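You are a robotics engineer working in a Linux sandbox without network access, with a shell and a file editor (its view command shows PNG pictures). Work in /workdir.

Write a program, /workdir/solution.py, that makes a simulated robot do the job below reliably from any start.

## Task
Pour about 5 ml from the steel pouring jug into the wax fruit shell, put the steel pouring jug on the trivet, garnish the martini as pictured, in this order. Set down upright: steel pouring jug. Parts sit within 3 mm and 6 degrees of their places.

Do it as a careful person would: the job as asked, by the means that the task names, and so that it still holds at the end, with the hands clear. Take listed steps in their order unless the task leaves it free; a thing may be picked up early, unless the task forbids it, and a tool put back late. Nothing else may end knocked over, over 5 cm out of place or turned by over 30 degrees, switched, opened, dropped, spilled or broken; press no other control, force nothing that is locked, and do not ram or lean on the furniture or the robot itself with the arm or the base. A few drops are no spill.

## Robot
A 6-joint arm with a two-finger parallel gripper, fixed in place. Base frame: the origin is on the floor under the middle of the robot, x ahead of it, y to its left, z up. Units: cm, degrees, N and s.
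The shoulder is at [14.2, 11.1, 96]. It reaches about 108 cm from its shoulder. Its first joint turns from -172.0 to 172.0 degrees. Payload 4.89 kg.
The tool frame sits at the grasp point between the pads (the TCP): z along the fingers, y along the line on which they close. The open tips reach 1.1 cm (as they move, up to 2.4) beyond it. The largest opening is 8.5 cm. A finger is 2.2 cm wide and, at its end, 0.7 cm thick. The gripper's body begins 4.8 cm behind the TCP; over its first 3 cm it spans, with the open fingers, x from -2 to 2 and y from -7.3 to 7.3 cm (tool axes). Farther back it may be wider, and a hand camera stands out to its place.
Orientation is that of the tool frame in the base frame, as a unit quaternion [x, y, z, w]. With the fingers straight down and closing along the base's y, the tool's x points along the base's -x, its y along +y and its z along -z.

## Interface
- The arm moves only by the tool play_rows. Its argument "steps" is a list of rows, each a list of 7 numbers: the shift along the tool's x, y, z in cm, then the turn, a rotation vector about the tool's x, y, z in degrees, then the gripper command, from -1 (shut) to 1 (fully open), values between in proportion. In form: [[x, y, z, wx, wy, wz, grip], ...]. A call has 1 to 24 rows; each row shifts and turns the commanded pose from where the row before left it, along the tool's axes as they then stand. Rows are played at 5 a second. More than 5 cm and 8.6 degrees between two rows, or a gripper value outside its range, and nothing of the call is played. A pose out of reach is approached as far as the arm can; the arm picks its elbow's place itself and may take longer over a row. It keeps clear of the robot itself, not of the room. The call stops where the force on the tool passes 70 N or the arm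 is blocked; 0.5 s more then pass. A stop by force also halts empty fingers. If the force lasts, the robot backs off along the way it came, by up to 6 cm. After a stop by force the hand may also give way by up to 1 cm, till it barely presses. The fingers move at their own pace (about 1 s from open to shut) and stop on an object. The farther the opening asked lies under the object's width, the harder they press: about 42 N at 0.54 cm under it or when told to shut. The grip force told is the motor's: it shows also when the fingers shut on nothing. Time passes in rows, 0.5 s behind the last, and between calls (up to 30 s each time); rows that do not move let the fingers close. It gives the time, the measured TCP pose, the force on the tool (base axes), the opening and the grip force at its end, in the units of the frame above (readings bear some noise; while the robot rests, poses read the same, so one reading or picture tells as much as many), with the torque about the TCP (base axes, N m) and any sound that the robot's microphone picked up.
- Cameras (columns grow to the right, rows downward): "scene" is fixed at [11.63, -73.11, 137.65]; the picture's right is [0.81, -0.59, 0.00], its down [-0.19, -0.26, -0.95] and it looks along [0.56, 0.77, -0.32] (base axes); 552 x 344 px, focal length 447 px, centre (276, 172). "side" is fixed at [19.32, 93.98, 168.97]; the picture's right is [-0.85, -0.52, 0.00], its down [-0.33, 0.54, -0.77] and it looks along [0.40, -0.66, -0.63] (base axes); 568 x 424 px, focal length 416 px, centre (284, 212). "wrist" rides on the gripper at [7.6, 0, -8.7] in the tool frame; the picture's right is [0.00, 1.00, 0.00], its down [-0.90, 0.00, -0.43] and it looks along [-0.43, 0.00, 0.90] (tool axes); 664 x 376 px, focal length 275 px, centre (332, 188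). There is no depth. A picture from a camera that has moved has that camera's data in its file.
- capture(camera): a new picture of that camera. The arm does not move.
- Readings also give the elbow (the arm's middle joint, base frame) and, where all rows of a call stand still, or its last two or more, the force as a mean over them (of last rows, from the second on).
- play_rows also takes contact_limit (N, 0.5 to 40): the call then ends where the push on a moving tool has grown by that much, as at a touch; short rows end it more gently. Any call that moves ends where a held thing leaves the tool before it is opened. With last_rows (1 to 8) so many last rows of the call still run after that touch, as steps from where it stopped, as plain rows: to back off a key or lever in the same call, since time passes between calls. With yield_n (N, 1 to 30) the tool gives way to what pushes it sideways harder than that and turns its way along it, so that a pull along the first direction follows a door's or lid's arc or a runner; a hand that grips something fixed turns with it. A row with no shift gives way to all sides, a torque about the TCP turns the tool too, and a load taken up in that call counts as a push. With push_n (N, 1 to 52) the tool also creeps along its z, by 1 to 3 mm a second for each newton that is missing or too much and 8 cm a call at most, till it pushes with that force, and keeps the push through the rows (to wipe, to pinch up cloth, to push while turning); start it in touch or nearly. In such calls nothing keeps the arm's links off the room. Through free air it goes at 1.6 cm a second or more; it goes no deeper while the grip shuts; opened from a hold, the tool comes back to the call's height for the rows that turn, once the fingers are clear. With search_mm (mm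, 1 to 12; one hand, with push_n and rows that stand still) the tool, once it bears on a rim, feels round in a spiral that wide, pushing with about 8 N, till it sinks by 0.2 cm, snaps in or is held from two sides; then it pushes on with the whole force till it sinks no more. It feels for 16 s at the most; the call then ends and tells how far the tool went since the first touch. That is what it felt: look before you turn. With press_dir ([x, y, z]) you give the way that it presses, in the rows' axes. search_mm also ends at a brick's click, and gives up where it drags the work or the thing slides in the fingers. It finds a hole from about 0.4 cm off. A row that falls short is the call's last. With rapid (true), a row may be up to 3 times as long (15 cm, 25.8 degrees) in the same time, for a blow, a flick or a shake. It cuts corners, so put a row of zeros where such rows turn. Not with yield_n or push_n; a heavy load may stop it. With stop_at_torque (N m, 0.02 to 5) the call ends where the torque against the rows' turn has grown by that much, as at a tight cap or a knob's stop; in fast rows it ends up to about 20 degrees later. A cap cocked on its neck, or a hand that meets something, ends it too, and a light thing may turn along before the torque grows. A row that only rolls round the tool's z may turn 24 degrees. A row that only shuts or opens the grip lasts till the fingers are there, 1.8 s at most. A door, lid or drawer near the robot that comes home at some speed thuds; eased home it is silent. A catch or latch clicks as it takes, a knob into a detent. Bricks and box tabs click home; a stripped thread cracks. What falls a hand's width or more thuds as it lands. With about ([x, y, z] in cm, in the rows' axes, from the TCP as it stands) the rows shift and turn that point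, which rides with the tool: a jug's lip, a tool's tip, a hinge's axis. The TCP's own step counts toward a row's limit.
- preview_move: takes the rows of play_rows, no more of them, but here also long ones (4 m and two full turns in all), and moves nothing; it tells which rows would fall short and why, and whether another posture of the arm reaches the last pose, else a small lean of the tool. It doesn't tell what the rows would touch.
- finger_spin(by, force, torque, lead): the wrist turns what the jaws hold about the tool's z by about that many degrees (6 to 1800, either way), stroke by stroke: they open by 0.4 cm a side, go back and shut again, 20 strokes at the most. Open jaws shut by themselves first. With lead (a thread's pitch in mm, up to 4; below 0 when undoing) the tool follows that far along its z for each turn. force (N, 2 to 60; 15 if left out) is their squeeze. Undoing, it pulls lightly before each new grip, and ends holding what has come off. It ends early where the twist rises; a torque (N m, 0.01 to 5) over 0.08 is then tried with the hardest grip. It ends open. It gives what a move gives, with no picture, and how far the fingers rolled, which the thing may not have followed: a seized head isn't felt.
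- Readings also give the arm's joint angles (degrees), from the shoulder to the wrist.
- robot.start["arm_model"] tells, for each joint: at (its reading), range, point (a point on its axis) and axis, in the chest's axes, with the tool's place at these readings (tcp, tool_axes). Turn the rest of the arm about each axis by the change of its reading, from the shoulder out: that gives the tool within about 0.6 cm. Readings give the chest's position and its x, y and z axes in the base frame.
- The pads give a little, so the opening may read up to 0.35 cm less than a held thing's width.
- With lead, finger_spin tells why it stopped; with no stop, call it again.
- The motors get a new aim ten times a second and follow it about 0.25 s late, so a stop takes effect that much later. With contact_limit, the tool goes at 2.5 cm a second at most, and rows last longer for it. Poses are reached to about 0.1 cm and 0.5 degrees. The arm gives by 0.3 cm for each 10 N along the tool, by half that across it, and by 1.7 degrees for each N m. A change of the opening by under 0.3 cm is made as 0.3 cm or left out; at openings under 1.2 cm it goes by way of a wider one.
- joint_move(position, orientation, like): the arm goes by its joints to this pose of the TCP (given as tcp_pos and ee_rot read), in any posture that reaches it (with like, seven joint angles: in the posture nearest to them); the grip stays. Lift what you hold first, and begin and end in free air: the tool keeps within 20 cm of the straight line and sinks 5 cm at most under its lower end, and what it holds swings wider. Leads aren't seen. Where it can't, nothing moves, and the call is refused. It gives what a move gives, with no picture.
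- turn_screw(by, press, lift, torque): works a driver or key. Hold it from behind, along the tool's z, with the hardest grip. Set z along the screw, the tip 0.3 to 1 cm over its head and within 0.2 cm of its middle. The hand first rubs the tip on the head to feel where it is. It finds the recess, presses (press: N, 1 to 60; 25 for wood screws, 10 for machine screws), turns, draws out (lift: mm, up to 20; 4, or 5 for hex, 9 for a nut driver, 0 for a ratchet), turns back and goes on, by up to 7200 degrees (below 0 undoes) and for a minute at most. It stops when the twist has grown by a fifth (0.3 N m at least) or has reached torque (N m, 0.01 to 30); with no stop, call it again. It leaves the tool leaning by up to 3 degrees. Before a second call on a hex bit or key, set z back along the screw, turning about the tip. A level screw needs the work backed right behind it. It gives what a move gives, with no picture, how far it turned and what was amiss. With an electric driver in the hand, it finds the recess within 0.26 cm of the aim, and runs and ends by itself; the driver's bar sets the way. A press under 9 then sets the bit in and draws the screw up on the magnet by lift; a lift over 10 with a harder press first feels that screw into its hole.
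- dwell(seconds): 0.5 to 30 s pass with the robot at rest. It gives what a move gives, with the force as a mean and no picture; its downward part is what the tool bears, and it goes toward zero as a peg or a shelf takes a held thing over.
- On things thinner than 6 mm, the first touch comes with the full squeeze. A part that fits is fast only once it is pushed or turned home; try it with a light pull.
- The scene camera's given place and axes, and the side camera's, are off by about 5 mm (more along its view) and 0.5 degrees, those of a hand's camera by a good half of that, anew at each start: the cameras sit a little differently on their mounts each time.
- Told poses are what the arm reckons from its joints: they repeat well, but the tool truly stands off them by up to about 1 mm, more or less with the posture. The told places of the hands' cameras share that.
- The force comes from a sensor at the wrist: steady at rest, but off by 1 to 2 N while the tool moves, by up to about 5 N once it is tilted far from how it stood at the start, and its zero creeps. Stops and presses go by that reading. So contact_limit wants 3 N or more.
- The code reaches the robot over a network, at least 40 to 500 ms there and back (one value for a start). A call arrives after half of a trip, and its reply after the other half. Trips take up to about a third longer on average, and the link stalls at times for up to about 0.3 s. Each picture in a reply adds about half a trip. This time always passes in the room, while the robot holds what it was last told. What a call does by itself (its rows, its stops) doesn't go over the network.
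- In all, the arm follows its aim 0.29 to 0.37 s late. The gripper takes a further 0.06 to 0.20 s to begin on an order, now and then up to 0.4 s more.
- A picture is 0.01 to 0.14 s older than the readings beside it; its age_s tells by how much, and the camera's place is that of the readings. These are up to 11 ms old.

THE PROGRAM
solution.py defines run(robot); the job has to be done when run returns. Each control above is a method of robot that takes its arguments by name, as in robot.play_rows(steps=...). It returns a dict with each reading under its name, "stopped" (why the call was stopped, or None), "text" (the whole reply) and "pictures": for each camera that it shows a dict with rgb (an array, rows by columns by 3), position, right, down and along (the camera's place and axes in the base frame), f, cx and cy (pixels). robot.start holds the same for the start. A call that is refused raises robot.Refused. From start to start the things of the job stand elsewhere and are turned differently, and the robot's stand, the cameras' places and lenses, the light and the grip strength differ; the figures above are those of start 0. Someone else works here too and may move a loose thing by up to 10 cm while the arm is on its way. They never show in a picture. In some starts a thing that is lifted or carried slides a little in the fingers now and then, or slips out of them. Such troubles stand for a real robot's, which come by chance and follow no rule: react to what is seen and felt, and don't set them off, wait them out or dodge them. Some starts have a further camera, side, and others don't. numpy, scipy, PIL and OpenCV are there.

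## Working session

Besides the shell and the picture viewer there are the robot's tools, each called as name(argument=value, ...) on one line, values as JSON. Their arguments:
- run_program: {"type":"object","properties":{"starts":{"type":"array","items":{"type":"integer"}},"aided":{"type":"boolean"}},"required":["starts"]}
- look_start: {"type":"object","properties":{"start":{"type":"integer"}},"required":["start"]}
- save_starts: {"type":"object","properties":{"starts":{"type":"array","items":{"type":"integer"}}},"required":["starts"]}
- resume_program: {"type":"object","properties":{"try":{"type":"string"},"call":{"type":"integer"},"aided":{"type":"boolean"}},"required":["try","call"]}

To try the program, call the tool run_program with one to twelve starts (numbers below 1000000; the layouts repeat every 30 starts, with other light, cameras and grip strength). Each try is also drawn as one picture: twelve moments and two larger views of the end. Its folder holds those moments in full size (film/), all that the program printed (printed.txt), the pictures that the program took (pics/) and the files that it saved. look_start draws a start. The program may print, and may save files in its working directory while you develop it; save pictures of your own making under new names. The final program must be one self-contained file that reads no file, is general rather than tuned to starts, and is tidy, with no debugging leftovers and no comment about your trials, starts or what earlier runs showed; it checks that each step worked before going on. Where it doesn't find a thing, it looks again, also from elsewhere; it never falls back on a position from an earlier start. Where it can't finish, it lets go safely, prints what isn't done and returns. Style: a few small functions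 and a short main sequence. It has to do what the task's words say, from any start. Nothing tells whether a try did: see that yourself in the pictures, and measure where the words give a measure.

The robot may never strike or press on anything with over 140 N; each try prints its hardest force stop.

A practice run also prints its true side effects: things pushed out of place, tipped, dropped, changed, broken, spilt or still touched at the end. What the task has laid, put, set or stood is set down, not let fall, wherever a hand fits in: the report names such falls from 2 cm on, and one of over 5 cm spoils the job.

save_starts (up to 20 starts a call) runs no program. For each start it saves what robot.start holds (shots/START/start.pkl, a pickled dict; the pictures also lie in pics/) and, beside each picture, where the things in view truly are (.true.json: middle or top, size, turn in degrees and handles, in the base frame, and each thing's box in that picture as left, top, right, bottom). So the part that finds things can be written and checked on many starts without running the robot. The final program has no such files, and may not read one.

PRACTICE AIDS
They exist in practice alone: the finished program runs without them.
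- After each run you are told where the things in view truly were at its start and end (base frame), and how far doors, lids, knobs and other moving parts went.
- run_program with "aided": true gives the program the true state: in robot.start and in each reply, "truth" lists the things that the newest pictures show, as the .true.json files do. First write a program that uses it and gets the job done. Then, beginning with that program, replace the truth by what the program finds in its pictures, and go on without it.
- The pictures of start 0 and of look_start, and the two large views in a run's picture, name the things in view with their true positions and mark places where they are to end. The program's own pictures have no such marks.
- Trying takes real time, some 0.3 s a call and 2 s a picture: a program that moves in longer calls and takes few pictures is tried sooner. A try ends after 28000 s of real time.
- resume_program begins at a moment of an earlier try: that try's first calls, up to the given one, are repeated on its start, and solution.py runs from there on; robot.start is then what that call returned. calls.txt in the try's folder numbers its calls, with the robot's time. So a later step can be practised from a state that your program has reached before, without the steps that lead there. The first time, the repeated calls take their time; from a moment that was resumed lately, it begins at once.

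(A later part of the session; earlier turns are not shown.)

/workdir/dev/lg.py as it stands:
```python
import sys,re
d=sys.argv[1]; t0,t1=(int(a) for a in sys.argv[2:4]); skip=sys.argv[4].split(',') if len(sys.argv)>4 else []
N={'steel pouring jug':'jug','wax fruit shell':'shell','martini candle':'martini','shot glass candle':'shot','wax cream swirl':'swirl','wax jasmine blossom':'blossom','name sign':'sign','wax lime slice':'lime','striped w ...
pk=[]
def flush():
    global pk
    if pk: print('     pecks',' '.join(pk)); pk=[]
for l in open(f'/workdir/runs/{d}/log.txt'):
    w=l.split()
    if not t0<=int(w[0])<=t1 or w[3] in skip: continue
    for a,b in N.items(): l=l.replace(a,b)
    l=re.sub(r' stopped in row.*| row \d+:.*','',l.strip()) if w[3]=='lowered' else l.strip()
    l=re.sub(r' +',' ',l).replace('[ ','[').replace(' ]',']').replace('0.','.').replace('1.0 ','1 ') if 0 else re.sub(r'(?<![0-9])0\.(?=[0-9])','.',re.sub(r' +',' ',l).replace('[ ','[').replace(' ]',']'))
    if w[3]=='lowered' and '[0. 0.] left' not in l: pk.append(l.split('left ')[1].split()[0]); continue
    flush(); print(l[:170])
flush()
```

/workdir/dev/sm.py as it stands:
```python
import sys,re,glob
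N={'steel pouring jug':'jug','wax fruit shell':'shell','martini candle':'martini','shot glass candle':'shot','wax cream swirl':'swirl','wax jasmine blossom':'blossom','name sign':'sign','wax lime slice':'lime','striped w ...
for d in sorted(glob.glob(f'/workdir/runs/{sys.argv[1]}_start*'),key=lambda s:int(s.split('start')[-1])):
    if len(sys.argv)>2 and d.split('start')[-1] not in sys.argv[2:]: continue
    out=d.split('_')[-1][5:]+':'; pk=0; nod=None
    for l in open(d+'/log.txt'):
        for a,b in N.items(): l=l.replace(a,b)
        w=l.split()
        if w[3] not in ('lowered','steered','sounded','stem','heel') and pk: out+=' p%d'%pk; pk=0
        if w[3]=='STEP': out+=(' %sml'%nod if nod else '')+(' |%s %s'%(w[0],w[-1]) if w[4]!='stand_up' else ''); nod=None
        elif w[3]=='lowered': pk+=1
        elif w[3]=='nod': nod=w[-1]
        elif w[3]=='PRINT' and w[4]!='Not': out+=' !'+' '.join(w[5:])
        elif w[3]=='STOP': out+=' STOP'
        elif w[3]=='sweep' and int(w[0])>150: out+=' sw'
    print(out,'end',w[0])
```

run_program(starts=[36,41,42,46,48,49,51,53,55,58,59,34], aided=true)

```text
start 36: the program ran to its end; ended at 804 s after 498 calls; force stops 0; side effects: none; picture: runs/023_start36/film.png
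truly, at the start (base frame, cm): steel pouring jug middle [65.5, -14.0, 97.8], turned 92.0 degrees; wax fruit shell middle [61.8, -1.5, 91.1], turned -74.0 degrees; trivet top [81.5, -34.5, 91.8], turned -90.0 degrees; serving board middle [59.2, 16.3, 90.9], turned 147.0 degrees; martini candle middle [67.5, 59.8, 99.9], turned -116.0 degrees; shot glass candle middle [57.2, 39.2, 95.6], turned -159.0 degrees; wax cream swirl middle [47.2, 60.1, 91.7], turned 179.0 degrees; name sign middle [52.3, 43.0, 92.4], turned -90.0 degrees; wax jasmine blossom middle [52.3, 52.0, 92.3], turned -90.0 degrees; wax lime slice middle [53.8, 58.5, 92.4], turned -90.0 degrees; striped wax straw middle [69.3, 41.0, 94.2], turned -90.0 degrees; trivet middle [81.5, -34.5, 90.9], turned -90.0 degrees
truly, at the end (base frame, cm): steel pouring jug middle [79.4, -34.9, 99.6], turned 13.0 degrees; wax fruit shell middle [61.6, 13.4, 108.0], turned -82.0 degrees; trivet top [81.5, -34.5, 91.8], turned -90.0 degrees; serving board middle [59.3, 16.3, 90.9], turned 146.0 degrees; martini candle middle [63.6, 11.9, 99.8], turned 148.0 degrees; shot glass candle middle [52.6, 17.1, 95.3], turned -179.0 degrees; wax cream swirl middle [52.6, 17.2, 97.8], turned 60.0 degrees; name sign middle [55.3, 24.0, 92.8], turned -33.0 degrees; wax jasmine blossom middle [60.8, 20.1, 92.6], turned -153.0 degrees; wax lime slice middle [66.3, 11.5, 108.2], turned 149.0 degrees; striped wax straw middle [63.2, 8.9, 109.3], turned -136.0 degrees
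truly, parts that move: kitchen scale tare button slides from 0 (shut) to 2 (open) mm: -0 at the start, -0 to -0 on the way, -0 at the end; hot plate dial turns from 0 (shut) to 240 (open) degrees: 0 at the start, 0 to 0 on the way, 0 at the end
[315] the arm was held up on its way
[804] Done.

start 41: the program ran to its end; ended at 841 s after 537 calls; force stops 0; side effects: none; picture: runs/023_start41/film.png
truly, at the start (base frame, cm): steel pouring jug middle [64.1, -9.1, 97.8], turned 63.0 degrees; wax fruit shell middle [62.4, 6.4, 91.1], turned -80.0 degrees; trivet top [81.5, -29.5, 91.8], turned -90.0 degrees; serving board middle [59.0, 25.3, 90.9], turned 24.0 degrees; martini candle middle [63.0, 63.7, 99.9], turned 87.0 degrees; shot glass candle middle [63.5, 49.7, 95.6], turned 165.0 degrees; wax cream swirl middle [54.3, 42.3, 91.8], turned -26.0 degrees; name sign middle [51.6, 49.0, 92.4], turned -92.0 degrees; wax jasmine blossom middle [52.0, 58.0, 92.3], turned -92.0 degrees; wax lime slice middle [53.7, 64.4, 92.4], turned -92.0 degrees; striped wax straw middle [68.5, 46.3, 94.2], turned -92.0 degrees
truly, at the end (base frame, cm): steel pouring jug middle [79.6, -30.7, 99.6], turned 29.0 degrees; wax fruit shell middle [55.5, 24.6, 108.0], turned 27.0 degrees; trivet top [81.5, -29.5, 91.8], turned -90.0 degrees; serving board middle [59.1, 25.1, 90.9], turned 25.0 degrees; martini candle middle [53.2, 23.6, 99.8], turned 26.0 degrees; shot glass candle middle [63.3, 30.3, 95.3], turned 148.0 degrees; wax cream swirl middle [63.2, 30.3, 97.8], turned -134.0 degrees; name sign middle [67.7, 24.4, 92.8], turned -155.0 degrees; wax jasmine blossom middle [61.4, 21.7, 92.6], turned -95.0 degrees; wax lime slice middle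 [51.4, 21.7, 108.2], turned -155.0 degrees; striped wax straw middle [50.9, 25.6, 109.3], turned -82.0 degrees
truly, parts that move: kitchen scale tare button slides from 0 (shut) to 2 (open) mm: -0 at the start, -0 to -0 on the way, -0 at the end; garland stem turns from 0 (shut) to 70 (open) degrees: 0.5 at the start, -0.5 to 0.5 on the way, 0.5 at the end; hot plate dial turns from 0 (shut) to 240 (open) degrees: 0 at the start, 0 to 0 on the way, 0 at the end
[841] Done.

start 42: the program ran to its end; ended at 971 s after 639 calls; force stops 0; side effects: none; picture: runs/023_start42/film.png
truly, at the start (base frame, cm): steel pouring jug middle [58.1, -5.8, 97.8], turned 67.0 degrees; wax fruit shell middle [52.6, 16.1, 91.1], turned -72.0 degrees; trivet top [76.5, -19.5, 91.8], turned -90.0 degrees; serving board middle [54.7, 37.2, 90.9], turned -2.0 degrees; martini candle middle [60.9, 71.9, 99.9], turned 11.0 degrees; shot glass candle middle [65.4, 59.9, 95.6], turned 102.0 degrees; wax cream swirl middle [48.4, 50.7, 91.7], turned -19.0 degrees; name sign middle [47.5, 57.5, 92.4], turned -90.0 degrees; wax jasmine blossom middle [43.8, 63.9, 91.5], turned -91.0 degrees; wax lime slice middle [49.0, 73.0, 92.4], turned -90.0 degrees; striped wax straw middle [64.5, 55.5, 94.2], turned -90.0 degrees
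truly, at the end (base frame, cm): steel pouring jug middle [76.0, -21.7, 99.6], turned 74.0 degrees; wax fruit shell middle [51.2, 38.6, 108.0], turned -167.0 degrees; trivet top [76.5, -19.5, 91.8], turned -90.0 degrees; serving board middle [54.8, 37.2, 90.9], turned -2.0 degrees; martini candle middle [48.9, 38.6, 99.8], turned -2.0 degrees; shot glass candle middle [60.9, 40.0, 95.3], turned 55.0 degrees; wax cream swirl middle [60.9, 39.9, 97.8], turned -45.0 degrees; name sign middle [62.1, 32.9, 92.8], turned 178.0 degrees; wax jasmine blossom middle [55.4, 33.3, 92.6], turned -2.0 degrees; wax lime slice middle [46.4, 37.8, 108.2], turned 177.0 degrees; striped wax straw middle [47.8, 41.5, 109.3], turned -77.0 degrees
truly, parts that move: hot plate dial turns from 0 (shut) to 240 (open) degrees: 0 at the start, 0 to 0 on the way, 0 at the end; kitchen scale tare button slides from 0 (shut) to 2 (open) mm: -0 at the start, -0 to -0 on the way, -0 at the end; garland stem turns from 0 (shut) to 70 (open) degrees: 0 at the start, 0 to 0.2 on the way, 0.2 at the end
[601] the arm was held up on its way
[674] the name sign has slipped in the fingers
[971] Done.

start 46: the program ran to its end; ended at 815 s after 521 calls; force stops 0; side effects: none; picture: runs/023_start46/film.png
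truly, at the start (base frame, cm): steel pouring jug middle [56.3, -15.4, 97.8], turned 90.0 degrees; wax fruit shell middle [63.6, 3.2, 91.1], turned -86.0 degrees; trivet top [81.5, -34.5, 91.8], turned -90.0 degrees; serving board middle [64.7, 20.3, 90.9], turned -99.0 degrees; martini candle middle [62.6, 59.5, 99.9], turned 118.0 degrees; shot glass candle middle [56.3, 43.6, 95.6], turned 119.0 degrees; wax cream swirl middle [48.0, 49.2, 92.4], turned -21.0 degrees; name sign middle [49.5, 42.5, 92.4], turned -91.0 degrees; wax jasmine blossom middle [52.2, 36.8, 91.5], turned -66.0 degrees; wax lime slice middle [51.3, 58.0, 92.4], turned -91.0 degrees; striped wax straw middle [66.4, 40.1, 94.2], turned -91.0 degrees; trivet middle [81.5, -34.5, 90.9], turned -90.0 degrees
truly, at the end (base frame, cm): steel pouring jug middle [79.5, -35.0, 99.6], turned 13.0 degrees; wax fruit shell middle [66.3, 23.7, 108.0], turned -99.0 degrees; trivet top [81.5, -34.5, 91.8], turned -90.0 degrees; serving board middle [64.7, 20.4, 90.9], turned -99.0 degrees; martini candle middle [66.8, 26.2, 99.8], turned -101.0 degrees; shot glass candle middle [66.7, 14.0, 95.3], turned 81.0 degrees; wax cream swirl middle [66.8, 13.9, 97.8], turned -89.0 degrees; name sign middle [59.4, 13.6, 92.8], turned -99.0 degrees; wax jasmine blossom middle [60.6, 20.2, 92.6], turned -99.0 degrees; wax lime slice middle [66.3, 28.9, 108.2], turned -101.0 degrees; striped wax straw middle [69.8, 26.8, 109.3], turned -118.0 degrees
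truly, parts that move: kitchen scale tare button slides from 0 (shut) to 2 (open) mm: -0 at the start, -0 to -0 on the way, -0 at the end; hot plate dial turns from 0 (shut) to 240 (open) degrees: 0 at the start, 0 to 0 on the way, 0 at the end; garland stem turns from 0 (shut) to 70 (open) degrees: 0 at the start, 0 to 0.2 on the way, 0.2 at the end
[191] the steel pouring jug has slid in the fingers
[815] Done.

start 48: the program ran to its end; ended at 811 s after 498 calls; force stops 0; side effects: none; picture: runs/023_start48/film.png
truly, at the start (base frame, cm): steel pouring jug middle [67.3, -6.1, 97.8], turned 13.0 degrees; wax fruit shell middle [64.2, 10.0, 91.1], turned -76.0 degrees; trivet top [81.5, -24.5, 91.8], turned -90.0 degrees; serving board middle [58.6, 28.5, 90.9], turned 75.0 degrees; martini candle middle [64.1, 69.7, 99.9], turned -111.0 degrees; shot glass candle middle [57.3, 54.6, 95.6], turned -118.0 degrees; wax cream swirl middle [67.8, 54.6, 92.4], turned 82.0 degrees; name sign middle [52.5, 52.5, 92.4], turned -90.0 degrees; wax jasmine blossom middle [48.9, 65.6, 91.5], turned -44.0 degrees; wax lime slice middle [54.0, 68.0, 92.4], turned -90.0 degrees; striped wax straw middle [69.5, 50.5, 94.2], turned -90.0 degrees
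truly, at the end (base frame, cm): steel pouring jug middle [80.0, -26.2, 99.6], turned 46.0 degrees; wax fruit shell middle [56.3, 25.1, 108.0], turned -15.0 degrees; trivet top [81.5, -24.5, 91.8], turned -90.0 degrees; serving board middle [58.6, 28.4, 90.9], turned 75.0 degrees; martini candle middle [55.8, 22.9, 99.8], turned 73.0 degrees; shot glass candle middle [57.3, 35.0, 95.3], turned -134.0 degrees; wax cream swirl middle [57.2, 35.0, 97.8], turned 60.0 degrees; name sign middle [64.6, 34.5, 92.8], turned -105.0 degrees; wax jasmine blossom middle [62.7, 28.1, 92.6], turned 60.0 degrees; wax lime slice middle [56.1, 20.1, 108.2], turned -105.0 degrees; striped wax straw middle [52.7, 22.5, 109.3], turned -136.0 degrees
truly, parts that move: kitchen scale tare button slides from 0 (shut) to 2 (open) mm: -0 at the start, -0 to -0 on the way, -0 at the end; hot plate dial turns from 0 (shut) to 240 (open) degrees: 0 at the start, 0 to 0 on the way, 0 at the end; thermometer needle turns from -45 (shut) to 225 (open) degrees: 0 at the start, 0 to 0 on the way, 0 at the end; garland stem turns from 0 (shut) to 70 (open) degrees: 0.2 at the start, 0.2 to 0.2 on the way, 0.2 at the end
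[811] Done.

start 49: the program ran to its end; ended at 954 s after 491 calls; force stops 0; side effects: none; picture: runs/023_start49/film.png
truly, at the start (base frame, cm): steel pouring jug middle [58.2, -7.5, 97.8], turned -166.0 degrees; wax fruit shell middle [55.1, 7.9, 91.1], turned -71.0 degrees; trivet top [76.5, -29.5, 91.8], turned -90.0 degrees; serving board middle [52.5, 25.3, 90.9], turned 173.0 degrees; martini candle middle [61.0, 55.3, 99.9], turned -81.0 degrees; shot glass candle middle [54.2, 44.3, 95.6], turned 45.0 degrees; wax cream swirl middle [50.6, 59.9, 92.4], turned 176.0 degrees; name sign middle [45.3, 48.4, 92.4], turned -93.0 degrees; wax jasmine blossom middle [45.7, 57.4, 92.3], turned -93.0 degrees; wax lime slice middle [47.6, 63.8, 92.4], turned -93.0 degrees; striped wax straw middle [62.2, 45.6, 94.2], turned -93.0 degrees
truly, at the end (base frame, cm): steel pouring jug middle [75.1, -31.1, 99.6], turned 45.0 degrees; wax fruit shell middle [56.0, 23.8, 108.0], turned 172.0 degrees; trivet top [76.5, -29.5, 91.8], turned -90.0 degrees; serving board middle [52.6, 25.4, 90.9], turned 173.0 degrees; martini candle middle [58.5, 23.4, 99.8], turned 171.0 degrees; shot glass candle middle [46.3, 23.1, 95.3], turned 43.0 degrees; wax cream swirl middle [46.3, 23.1, 97.8], turned 147.0 degrees; name sign middle [45.6, 30.5, 92.8], turned -7.0 degrees; wax jasmine blossom middle [52.3, 29.5, 92.6], turned 173.0 degrees; wax lime slice middle [61.1, 24.2, 108.2], turned 173.0 degrees; striped wax straw middle [59.3, 20.5, 109.3], turned -103.0 degrees
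truly, parts that move: kitchen scale tare button slides from 0 (shut) to 2 (open) mm: -0 at the start, -0 to -0 on the way, -0 at the end; hot plate dial turns from 0 (shut) to 240 (open) degrees: 0 at the start, 0 to 0 on the way, 0 at the end; garland stem turns from 0 (shut) to 70 (open) degrees: 0 at the start, -0.1 to 0.6 on the way, -0.1 at the end
[953] Done.

start 51: the program ran to its end; ended at 804 s after 449 calls; force stops 0; side effects: none; picture: runs/023_start51/film.png
truly, at the start (base frame, cm): steel pouring jug middle [62.3, -13.6, 97.8], turned 112.0 degrees; wax fruit shell middle [62.2, -0.2, 91.1], turned -84.0 degrees; trivet top [86.5, -34.5, 91.8], turned -90.0 degrees; serving board middle [65.5, 19.2, 90.9], turned 78.0 degrees; martini candle middle [71.5, 54.5, 99.9], turned -90.0 degrees; shot glass candle middle [76.4, 44.6, 95.6], turned 2.0 degrees; wax cream swirl middle [69.9, 46.1, 92.4], turned 1.0 degrees; name sign middle [57.5, 42.5, 92.4], turned -90.0 degrees; wax jasmine blossom middle [63.2, 36.7, 92.0], turned 97.0 degrees; wax lime slice middle [59.0, 58.0, 92.4], turned -90.0 degrees; striped wax straw middle [74.5, 40.5, 94.2], turned -90.0 degrees
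truly, at the end (base frame, cm): steel pouring jug middle [84.4, -35.0, 99.6], turned 13.0 degrees; wax fruit shell middle [63.6, 15.9, 108.0], turned -43.0 degrees; trivet top [86.5, -34.5, 91.8], turned -90.0 degrees; serving board middle [65.5, 19.1, 90.9], turned 78.0 degrees; martini candle middle [63.2, 13.4, 99.8], turned 81.0 degrees; shot glass candle middle [63.8, 25.6, 95.3], turned 6.0 degrees; wax cream swirl middle [63.7, 25.6, 97.8], turned 15.0 degrees; name sign middle [71.1, 25.7, 92.8], turned -102.0 degrees; wax jasmine blossom middle [69.7, 19.1, 92.6], turned 18.0 degrees; wax lime slice middle [63.9, 10.8, 108.2], turned 82.0 degrees; striped wax straw middle [60.3, 12.7, 109.3], turned -83.0 degrees
truly, parts that move: kitchen scale tare button slides from 0 (shut) to 2 (open) mm: -0 at the start, -0 to -0 on the way, -0 at the end; hot plate dial turns from 0 (shut) to 240 (open) degrees: 0 at the start, 0 to 0 on the way, 0 at the end
[804] Done.

start 53: the program ran to its end; ended at 847 s after 507 calls; force stops 0; side effects: none; picture: runs/023_start53/film.png
truly, at the start (base frame, cm): steel pouring jug middle [46.3, -5.1, 97.8], turned 142.0 degrees; wax fruit shell middle [48.6, 10.2, 91.1], turned -132.0 degrees; trivet top [71.5, -24.5, 91.8], turned -90.0 degrees; serving board middle [47.5, 35.5, 90.9], turned 168.0 degrees; martini candle middle [54.4, 70.3, 99.9], turned -13.0 degrees; shot glass candle middle [48.4, 50.8, 95.6], turned -116.0 degrees; wax cream swirl middle [38.3, 65.0, 91.8], turned 166.0 degrees; name sign middle [42.9, 53.4, 92.4], turned -90.0 degrees; wax jasmine blossom middle [37.2, 58.9, 91.0], turned -106.0 degrees; wax lime slice middle [44.3, 68.9, 92.4], turned -90.0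 degrees; striped wax straw middle [59.9, 51.5, 94.2], turned -90.0 degrees
truly, at the end (base frame, cm): steel pouring jug middle [70.0, -26.0, 99.6], turned 44.0 degrees; wax fruit shell middle [50.8, 33.5, 108.0], turned -87.0 degrees; trivet top [71.5, -24.5, 91.8], turned -90.0 degrees; serving board middle [47.5, 35.4, 90.9], turned 168.0 degrees; martini candle middle [53.2, 32.9, 99.8], turned 166.0 degrees; shot glass candle middle [41.0, 33.7, 95.3], turned -128.0 degrees; wax cream swirl middle [41.0, 33.8, 97.8], turned 131.0 degrees; name sign middle [41.1, 41.1, 92.8], turned -12.0 degrees; wax jasmine blossom middle [47.6, 39.3, 92.6], turned -13.0 degrees; wax lime slice middle [55.9, 33.2, 108.2], turned 167.0 degrees; striped wax straw middle [53.7, 29.9, 109.3], turned -132.0 degrees; martini leaflet middle [76.9, 36.8, 103.3], turned -88.0 degrees
truly, parts that move: hot plate dial turns from 0 (shut) to 240 (open) degrees: 0 at the start, 0 to 0 on the way, 0 at the end; kitchen scale tare button slides from 0 (shut) to 2 (open) mm: -0 at the start, -0 to -0 on the way, -0 at the end
[847] Done.

start 55: the program ran to its end; ended at 923 s after 508 calls; force stops 0; side effects: none; picture: runs/023_start55/film.png
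truly, at the start (base frame, cm): steel pouring jug middle [58.4, -4.1, 97.8], turned -54.0 degrees; wax fruit shell middle [57.1, 9.2, 91.1], turned -81.0 degrees; trivet top [76.5, -24.5, 91.8], turned -90.0 degrees; serving board middle [53.3, 28.4, 90.9], turned -75.0 degrees; martini candle middle [59.4, 69.3, 99.9], turned 78.0 degrees; shot glass candle middle [65.3, 42.5, 92.1], turned -165.0 degrees; wax cream swirl middle [64.3, 54.2, 92.4], turned 67.0 degrees; name sign middle [47.5, 52.5, 92.4], turned -90.0 degrees; wax jasmine blossom middle [43.9, 66.3, 91.5], turned -119.0 degrees; wax lime slice middle [49.0, 68.0, 92.4], turned -90.0 degrees; striped wax straw middle [64.5, 50.5, 94.2], turned -90.0 degrees
truly, at the end (base frame, cm): steel pouring jug middle [75.9, -25.9, 99.6], turned 43.0 degrees; wax fruit shell middle [53.5, 32.1, 108.0], turned -78.0 degrees; trivet top [76.5, -24.5, 91.8], turned -90.0 degrees; serving board middle [53.2, 28.3, 90.9], turned -75.0 degrees; martini candle middle [52.9, 34.4, 99.8], turned -76.0 degrees; shot glass candle middle [57.7, 23.3, 95.3], turned 147.0 degrees; wax cream swirl middle [57.8, 23.3, 97.8], turned 19.0 degrees; name sign middle [51.2, 19.9, 92.8], turned -75.0 degrees; wax jasmine blossom middle [49.5, 26.4, 92.6], turned -134.0 degrees; wax lime slice middle [51.4, 36.6, 108.2], turned -78.0 degrees; striped wax straw middle [55.4, 36.2, 109.3], turned -97.0 degrees
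truly, parts that move: hot plate dial turns from 0 (shut) to 240 (open) degrees: 0 at the start, 0 to 0 on the way, 0 at the end; kitchen scale tare button slides from 0 (shut) to 2 (open) mm: -0 at the start, -0 to -0 on the way, -0 at the end; garland stem turns from 0 (shut) to 70 (open) degrees: 0 at the start, 0 to 0 on the way, 0 at the end
[923] Done.

start 58: the program ran to its end; ended at 877 s after 533 calls; force stops 0; side effects: none; picture: runs/023_start58/film.png
truly, at the start (base frame, cm): steel pouring jug middle [62.8, -11.7, 97.8], turned 12.0 degrees; wax fruit shell middle [61.7, 2.6, 91.1], turned -73.0 degrees; trivet top [81.5, -34.5, 91.8], turned -90.0 degrees; serving board middle [58.0, 22.5, 90.9], turned -89.0 degrees; martini candle middle [63.6, 52.2, 99.9], turned 132.0 degrees; shot glass candle middle [63.2, 40.5, 95.6], turned -138.0 degrees; wax cream swirl middle [48.5, 38.3, 92.4], turned -167.0 degrees; name sign middle [51.6, 42.4, 92.4], turned -86.0 degrees; wax jasmine blossom middle [47.1, 61.8, 91.0], turned -144.0 degrees; wax lime slice middle [52.0, 58.0, 92.4], turned -86.0 degrees; striped wax straw middle [68.7, 41.6, 94.2], turned -86.0 degrees
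truly, at the end (base frame, cm): steel pouring jug middle [79.5, -35.0, 99.6], turned 13.0 degrees; wax fruit shell middle [59.1, 26.3, 108.0], turned -89.0 degrees; trivet top [81.5, -34.5, 91.8], turned -90.0 degrees; serving board middle [57.9, 22.5, 90.9], turned -89.0 degrees; martini candle middle [59.0, 28.6, 99.8], turned -86.0 degrees; shot glass candle middle [61.1, 16.6, 95.3], turned -137.0 degrees; wax cream swirl middle [61.0, 16.6, 97.8], turned 158.0 degrees; name sign middle [53.9, 14.9, 92.8], turned 91.0 degrees; wax jasmine blossom middle [54.1, 21.7, 92.6], turned 31.0 degrees; wax lime slice middle [57.8, 31.1, 108.2], turned -87.0 degrees; striped wax straw middle [61.7, 30.0, 109.3], turned -97.0 degrees
truly, parts that move: kitchen scale tare button slides from 0 (shut) to 2 (open) mm: -0 at the start, -0 to -0 on the way, -0 at the end; hot plate dial turns from 0 (shut) to 240 (open) degrees: 0 at the start, 0 to 0 on the way, 0 at the end
[186] the wax fruit shell is not where it was
[877] Done.

start 59: the program ran to its end; ended at 941 s after 610 calls; force stops 0; side effects: none; picture: runs/023_start59/film.png
truly, at the start (base frame, cm): steel pouring jug middle [54.6, -1.5, 97.8], turned 24.0 degrees; wax fruit shell middle [57.2, 15.9, 91.1], turned -114.0 degrees; trivet top [76.5, -19.5, 91.8], turned -90.0 degrees; serving board middle [56.4, 33.6, 90.9], turned 80.0 degrees; martini candle middle [59.5, 68.9, 99.9], turned -15.0 degrees; shot glass candle middle [55.1, 58.5, 95.6], turned 27.0 degrees; wax cream swirl middle [42.3, 61.1, 91.6], turned 33.0 degrees; name sign middle [47.5, 57.5, 92.4], turned -90.0 degrees; wax jasmine blossom middle [42.0, 70.7, 91.0], turned 37.0 degrees; wax lime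 slice middle [49.0, 73.0, 92.4], turned -90.0 degrees; striped wax straw middle [64.5, 55.5, 94.2], turned -90.0 degrees
truly, at the end (base frame, cm): steel pouring jug middle [75.4, -21.4, 99.6], turned 60.0 degrees; wax fruit shell middle [54.4, 30.3, 108.0], turned -63.0 degrees; trivet top [76.5, -19.5, 91.8], turned -90.0 degrees; serving board middle [56.4, 33.6, 90.9], turned 80.0 degrees; martini candle middle [54.1, 27.9, 99.8], turned 81.0 degrees; shot glass candle middle [62.3, 49.9, 92.0], turned 146.0 degrees; wax cream swirl middle [50.2, -8.4, 91.0], turned -72.0 degrees; name sign middle [61.8, 40.3, 92.8], turned -100.0 degrees; wax jasmine blossom middle [60.4, 33.5, 92.6], turned 141.0 degrees; wax lime slice middle [54.7, 25.3, 108.2], turned -97.0 degrees; striped wax straw middle [51.2, 27.1, 109.3], turned -144.0 degrees
truly, parts that move: hot plate dial turns from 0 (shut) to 240 (open) degrees: 0 at the start, 0 to 0 on the way, 0 at the end; kitchen scale tare button slides from 0 (shut) to 2 (open) mm: -0 at the start, -0 to -0 on the way, -0 at the end; garland stem turns from 0 (shut) to 70 (open) degrees: 0 at the start, 0 to 0 on the way, 0 at the end
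[214] the steel pouring jug has slid in the fingers
[406] the arm was held up on its way
[511] the arm was held up on its way
[558] the serving board is not where it was
[600] no way to get hold of the shot glass candle
[625] no way to get hold of the wax cream swirl
[631] no way to get hold of the wax cream swirl
[640] no way to get hold of the wax cream swirl
[941] Done.

start 34: the program ran to its end; ended at 1059 s after 590 calls; force stops 0; side effects: none; picture: runs/023_start34/film.png
truly, at the start (base frame, cm): steel pouring jug middle [43.7, -19.9, 97.8], turned 19.0 degrees; wax fruit shell middle [47.8, -2.0, 91.1], turned -84.0 degrees; trivet top [66.5, -34.5, 91.8], turned -90.0 degrees; serving board middle [44.9, 17.3, 90.9], turned 22.0 degrees; martini candle middle [53.2, 72.4, 94.2], turned -3.0 degrees; shot glass candle middle [41.1, 30.2, 92.0], turned -4.0 degrees; wax cream swirl middle [47.7, 38.1, 92.4], turned -3.0 degrees; name sign middle [37.3, 42.6, 92.4], turned -92.0 degrees; wax jasmine blossom middle [40.2, 61.6, 91.5], turned -126.0 degrees; wax lime slice middle [39.4, 58.0, 92.4], turned -92.0 degrees; striped wax straw middle [54.3, 40.0, 94.2], turned -92.0 degrees; garnish board middle [46.1, 48.8, 90.7], turned -92.0 degrees
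truly, at the end (base frame, cm): steel pouring jug middle [65.5, -36.4, 99.6], turned 60.0 degrees; wax fruit shell middle [41.4, 17.1, 108.0], turned 17.0 degrees; trivet top [66.5, -34.5, 91.8], turned -90.0 degrees; serving board middle [45.0, 17.3, 90.9], turned 22.0 degrees; martini candle middle [39.1, 16.2, 99.8], turned 22.0 degrees; shot glass candle middle [49.5, 22.3, 95.3], turned -52.0 degrees; wax cream swirl middle [49.4, 22.4, 97.8], turned 17.0 degrees; name sign middle [53.6, 16.2, 92.8], turned -158.0 degrees; wax jasmine blossom middle [47.3, 13.9, 92.6], turned 143.0 degrees; wax lime slice middle [37.1, 14.4, 108.2], turned -158.0 degrees; striped wax straw middle [36.9, 18.4, 109.3], turned -145.0 degrees; martini leaflet middle [71.8, 33.0, 103.3], turned -85.0 degrees; garnish board middle [46.1, 48.7, 90.7], turned -92.0 degrees
truly, parts that move: kitchen scale tare button slides from 0 (shut) to 2 (open) mm: -0 at the start, -0 to -0 on the way, -0 at the end; hot plate dial turns from 0 (shut) to 240 (open) degrees: 0 at the start, 0 to 0 on the way, 0 at the end; garland stem turns from 0 (shut) to 70 (open) degrees: 0 at the start, 0 to 0 on the way, 0 at the end; garland stem turns from 0 (shut) to 70 (open) degrees: 0.2 at the start, 0.2 to 0.2 on the way, 0.2 at the end; garland stem turns from 0 (shut) to 70 (open) degrees: 0 at the start, 0 to 0 on the way, 0 at the end
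[914] the wax lime slice has slipped in the fingers
[1059] Done.
```

```bash
cd /workdir; python dev/sm.py 023; python dev/lg.py 023_start59 150 645 note,steered,lifted,heel,nod,lip | cut -c1-150
```

```text
34: |0 survey |97 calibrate |133 pour 4.52ml |276 park_jug p1 p1 |357 martini p1 p1 |518 shot sw p1 |605 swirl p1 |657 blossom p1 p1 |740 sign p1 |806 straw p1 p1 |878 lime !lime has slipped in the fingers p1 |994 shell p1 |1053 clear_away ! end 1059
36: |0 survey |86 calibrate |116 pour 5.08ml |249 park_jug p1 STOP !arm was held up on its way |318 martini p1 |399 shot p1 |458 swirl sw p1 |527 blossom p1 |580 sign p1 |637 straw p1 |691 lime p1 |748 shell p1 |802 clear_away ! end 804
41: |0 survey |110 calibrate |137 pour 4.52ml |254 park_jug p1 p1 |326 martini p1 p1 |447 shot p1 |502 swirl sw p1 |570 blossom p1 |624 sign p1 |683 straw p1 |732 lime p1 |780 shell p1 |836 clear_away ! end 841
42: |0 survey |87 calibrate |114 pour 4.52ml |241 park_jug p1 p1 |310 martini p1 |375 shot p1 |431 swirl p1 |478 blossom p1 p1 p1 |572 sign STOP !arm was held up on its way p1 !sign has slipped in the fingers p1 p1 |790 straw p1 |837 lime p1 p1 p1 |924 shell p1 |970 clear_away ! end 971
46: |0 survey |80 calibrate |109 pour !jug has slid in the fingers 6.13ml |337 park_jug p1 |366 martini p1 |440 shot p1 |501 swirl p1 |552 blossom p1 |605 sign p1 |661 straw p1 |712 lime p1 |759 shell p1 |812 clear_away ! end 815
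48: |0 survey |85 calibrate |114 pour 4.52ml |276 park_jug p1 |303 martini p1 p1 |441 shot p1 |499 swirl p1 |546 blossom p1 |604 sign p1 |661 straw p1 |714 lime p1 |763 shell p1 |808 clear_away ! end 811
49: |0 survey |98 calibrate |134 pour 5.08ml |293 park_jug p1 |325 martini p1 p1 |476 shot p1 |550 swirl p1 |610 blossom p1 |678 sign p1 |749 straw p1 |814 lime p1 |877 shell p1 |951 clear_away ! end 953
51: |0 survey |89 calibrate |123 pour 4.74ml |257 park_jug p1 |287 martini p1 |373 shot p1 |440 swirl p1 |495 blossom p1 |557 sign p1 |625 straw p1 |680 lime p1 |738 shell p1 |800 clear_away ! end 804
53: |0 survey |152 calibrate |181 pour 5.08ml |299 park_jug p1 p1 |375 martini p1 |455 shot p1 |512 swirl p1 |560 blossom p1 |629 sign p1 |687 straw p1 |741 lime p1 |794 shell p1 |844 clear_away ! end 847
55: |0 survey |92 calibrate |127 pour 5.20ml |291 park_jug p1 p1 |366 martini p1 |451 shot p1 |520 swirl p1 |578 blossom p1 |646 sign p1 p1 p1 |756 straw p1 |812 lime p1 |868 shell p1 |920 clear_away ! end 923
58: |0 survey |90 calibrate |122 pour !shell is not where it was sw 4.86ml |344 park_jug p1 |382 martini p1 |457 shot p1 |516 swirl p1 |566 blossom p1 p1 |648 sign p1 |718 straw p1 |770 lime p1 |826 shell p1 |872 clear_away ! end 877
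59: |0 survey |113 calibrate |140 pour !jug has slid in the fingers 5.89ml |347 park_jug p1 STOP !arm was held up on its way |408 martini p1 |477 shot sw STOP !arm was held up on its way sw !board is not where it was !way to get hold of the shot |600 swirl sw !way to get hold of the swirl !way to get hold of the swirl !way to get hold of the swirl |640 blossom p1 p1 p1 |746 sign p1 |802 straw p1 |849 lime p1 |894 shell p1 |938 clear_away ! end 941
153 v37 c75 inspect shell .74 [-.11 -.25 0.] .00
160 v40 c81 inspect jug .60 [.02 -.05 0.] .00
167 v43 c88 refit jug .66 [-.02 -.01 0. -0. -0. .29] 3
172 v43 c90 gripped jug [-0. -.03 .02 -.02 .01 -.15] .68 42.50 [.9 .7 1.4]
174 v44 c92 hold jug .60 [.04 -.06 .2 .34 -.71 .45]
182 v45 c96 hold jug .68 [-.09 -.17 -.21 -.33 1.47 -.34]
214 v52 c113 PRINT the jug has slid in the fingers
215 v53 c114 hold jug .59 [-.07 -.04 -.03 .64 4.19 -1.04] .64 [.11 -.11 .01 .63 3.52 -1.14]
242 v56 c127 inspect trivet .94 [-.08 .01 -0.] .00
250 v59 c133 inspect shell .79 [0. -0. 0.] .00
255 v62 c139 inspect jug .58 [.11 .19 -.28] .00
264 v65 c146 refit jug .67 [.03 -.02 0. -0. -0. .45] 3
269 v65 c148 gripped jug [-.08 .01 .05 -0. -0. -.1] .68 43.00 [1.2 .3 1.3]
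271 v66 c150 hold jug .58 [-.02 -.06 .18 .48 -.69 .73]
279 v67 c154 hold jug .54 [-.07 -.08 -.04 -.39 1.87 -.74]
347 v86 c194 STEP park_jug
348 v87 c195 hold jug .62 [-.14 -.11 -.1 .24 1.76 -1.17]
356 v90 c201 hold jug .67 [.11 -.05 .01 -.24 -.23 -.04]
363 v90 c204 lowered jug [0. 0.] left .07 [-.02 0.] [.1 -.2 -2.1]
372 v93 c212 inspect jug .56 [-.12 -.08 -.1] .00
372 v93 c212 seated jug [-.08 -.05 0.] .00 -.57
372 v93 c212 STEP stand_up shot
372 v93 c212 STEP stand_up swirl
382 v96 c218 inspect swirl .56 [.1 -.14 -.05] 28.20
382 v96 c218 plan swirl .61 [.29 .17 -2.52 13.08 3.5 -149.5] [3.3 255.]
390 v99 c225 refit swirl .68 [.05 0. -0. .09 .4 -.77] 3
394 v99 c227 gripped swirl [-.06 .01 -.04 -.03 .17 .25] 3.16 20.40 [0. -.4 1.2]
406 v102 c235 STOP stopped in row 3: the held thing left the tool; the commanded pose is now the measured one None 2.68 .10
406 v102 c235 PRINT the arm was held up on its way
408 v102 c237 STEP assemble martini
418 v105 c243 inspect martini .55 [-.01 .13 -0.] .00
418 v105 c243 plan martini .97 [.64 -.37 -6.5 -14.65 -54.67 -27.55] [.76 0.]
427 v108 c250 refit martini .44 [.07 .02 -0. -0. -0. 0.] 3
432 v108 c252 gripped martini [.03 -.05 -.01 -.15 .02 -.02] .76 42.60 [.5 1.4 1.7]
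434 v109 c254 hold martini .61 [-.1 0. -.01 -.02 -1.27 .03]
448 v112 c262 hold martini .55 [.02 -.01 -.01 .02 .15 -.01]
448 v112 c262 refit board .46 [-.15 .04 -0. -0. -0. -0.] 3
453 v113 c265 sounded martini .18 .00 [0. 0. 0.]
468 v113 c272 lowered martini [0. 0.] left .03 [.02 -.07] [-.5 .1 -.1]
477 v116 c280 inspect martini .56 [.04 -.08 -.04] .00
477 v116 c280 refit board .44 [.22 -.03 -0. -0. 0. -.29] 3
477 v116 c280 seated martini [.03 .12 0.] .00 .87
477 v116 c280 STEP assemble shot
484 v119 c286 inspect shot .30 [.08 -.06 -0.] .13
489 v122 c292 sweep shot [.54 55.09 58.48 95.9] [.54 55.08 58.48 95.9]
496 v125 c298 inspect shot .45 [-.12 0. 0.] .17
496 v125 c298 plan shot .21 [-0. -0. -5.7 -0. 0. -75.] [4.2 240.]
503 v128 c305 refit shot .50 [.05 .02 -0. -.02 .05 0.] 3
507 v128 c307 gripped shot [-.04 .03 .01 -.06 -.01 -.05] 4.24 24.70 [.1 -.4 1.1]
511 v129 c310 STOP stopped in row 9: the held thing left the tool; the commanded pose is now the measured one None 3.64 .10
511 v129 c310 PRINT the arm was held up on its way
519 v132 c318 inspect shot .12 [4.17 -2.27 .75] 86.68
526 v135 c324 sweep shot [.56 62.06 49.75 92.31] [.56 62.08 49.76 92.31]
534 v138 c330 inspect shot .49 [.14 .08 -.54] 86.56
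534 v138 c330 plan shot 6.47 [1.01 -.27 -4.94 -98.38 12.95 135.41] [4.2 45.]
542 v140 c335 refit shot .57 [-.09 -.12 .03 -1.75 -.63 0.] 2
546 v140 c337 gripped shot [.01 -.06 -.06 .05 -.12 -.27] 4.24 25.50 [.6 -1.4 0.]
558 v142 c343 refit board .00 [-.08 .44 0. 0. 0. 0.] 1
558 v142 c343 PRINT the board is not where it was
595 v146 c358 inspect board .50 [-.01 -.05 -0.] .00
600 v149 c364 inspect shot .60 [.22 .37 -.96] 88.95
600 v149 c364 PRINT no way to get hold of the shot
600 v149 c364 STEP assemble swirl
609 v152 c370 inspect swirl .30 [.45 -1.79 0.] .00
615 v155 c376 sweep swirl [.65 50.08 -8.35 91.] [.28 37.73 -12.28 91.]
625 v158 c382 inspect swirl .44 [.03 .01 0.] .00
625 v158 c382 PRINT no way to get hold of the swirl
631 v161 c388 inspect swirl .39 [.02 .02 -0.] .00
631 v161 c388 PRINT no way to get hold of the swirl
640 v164 c394 inspect swirl .45 [-.02 -.02 0.] .00
640 v164 c394 PRINT no way to get hold of the swirl
640 v164 c394 STEP assemble blossom
```

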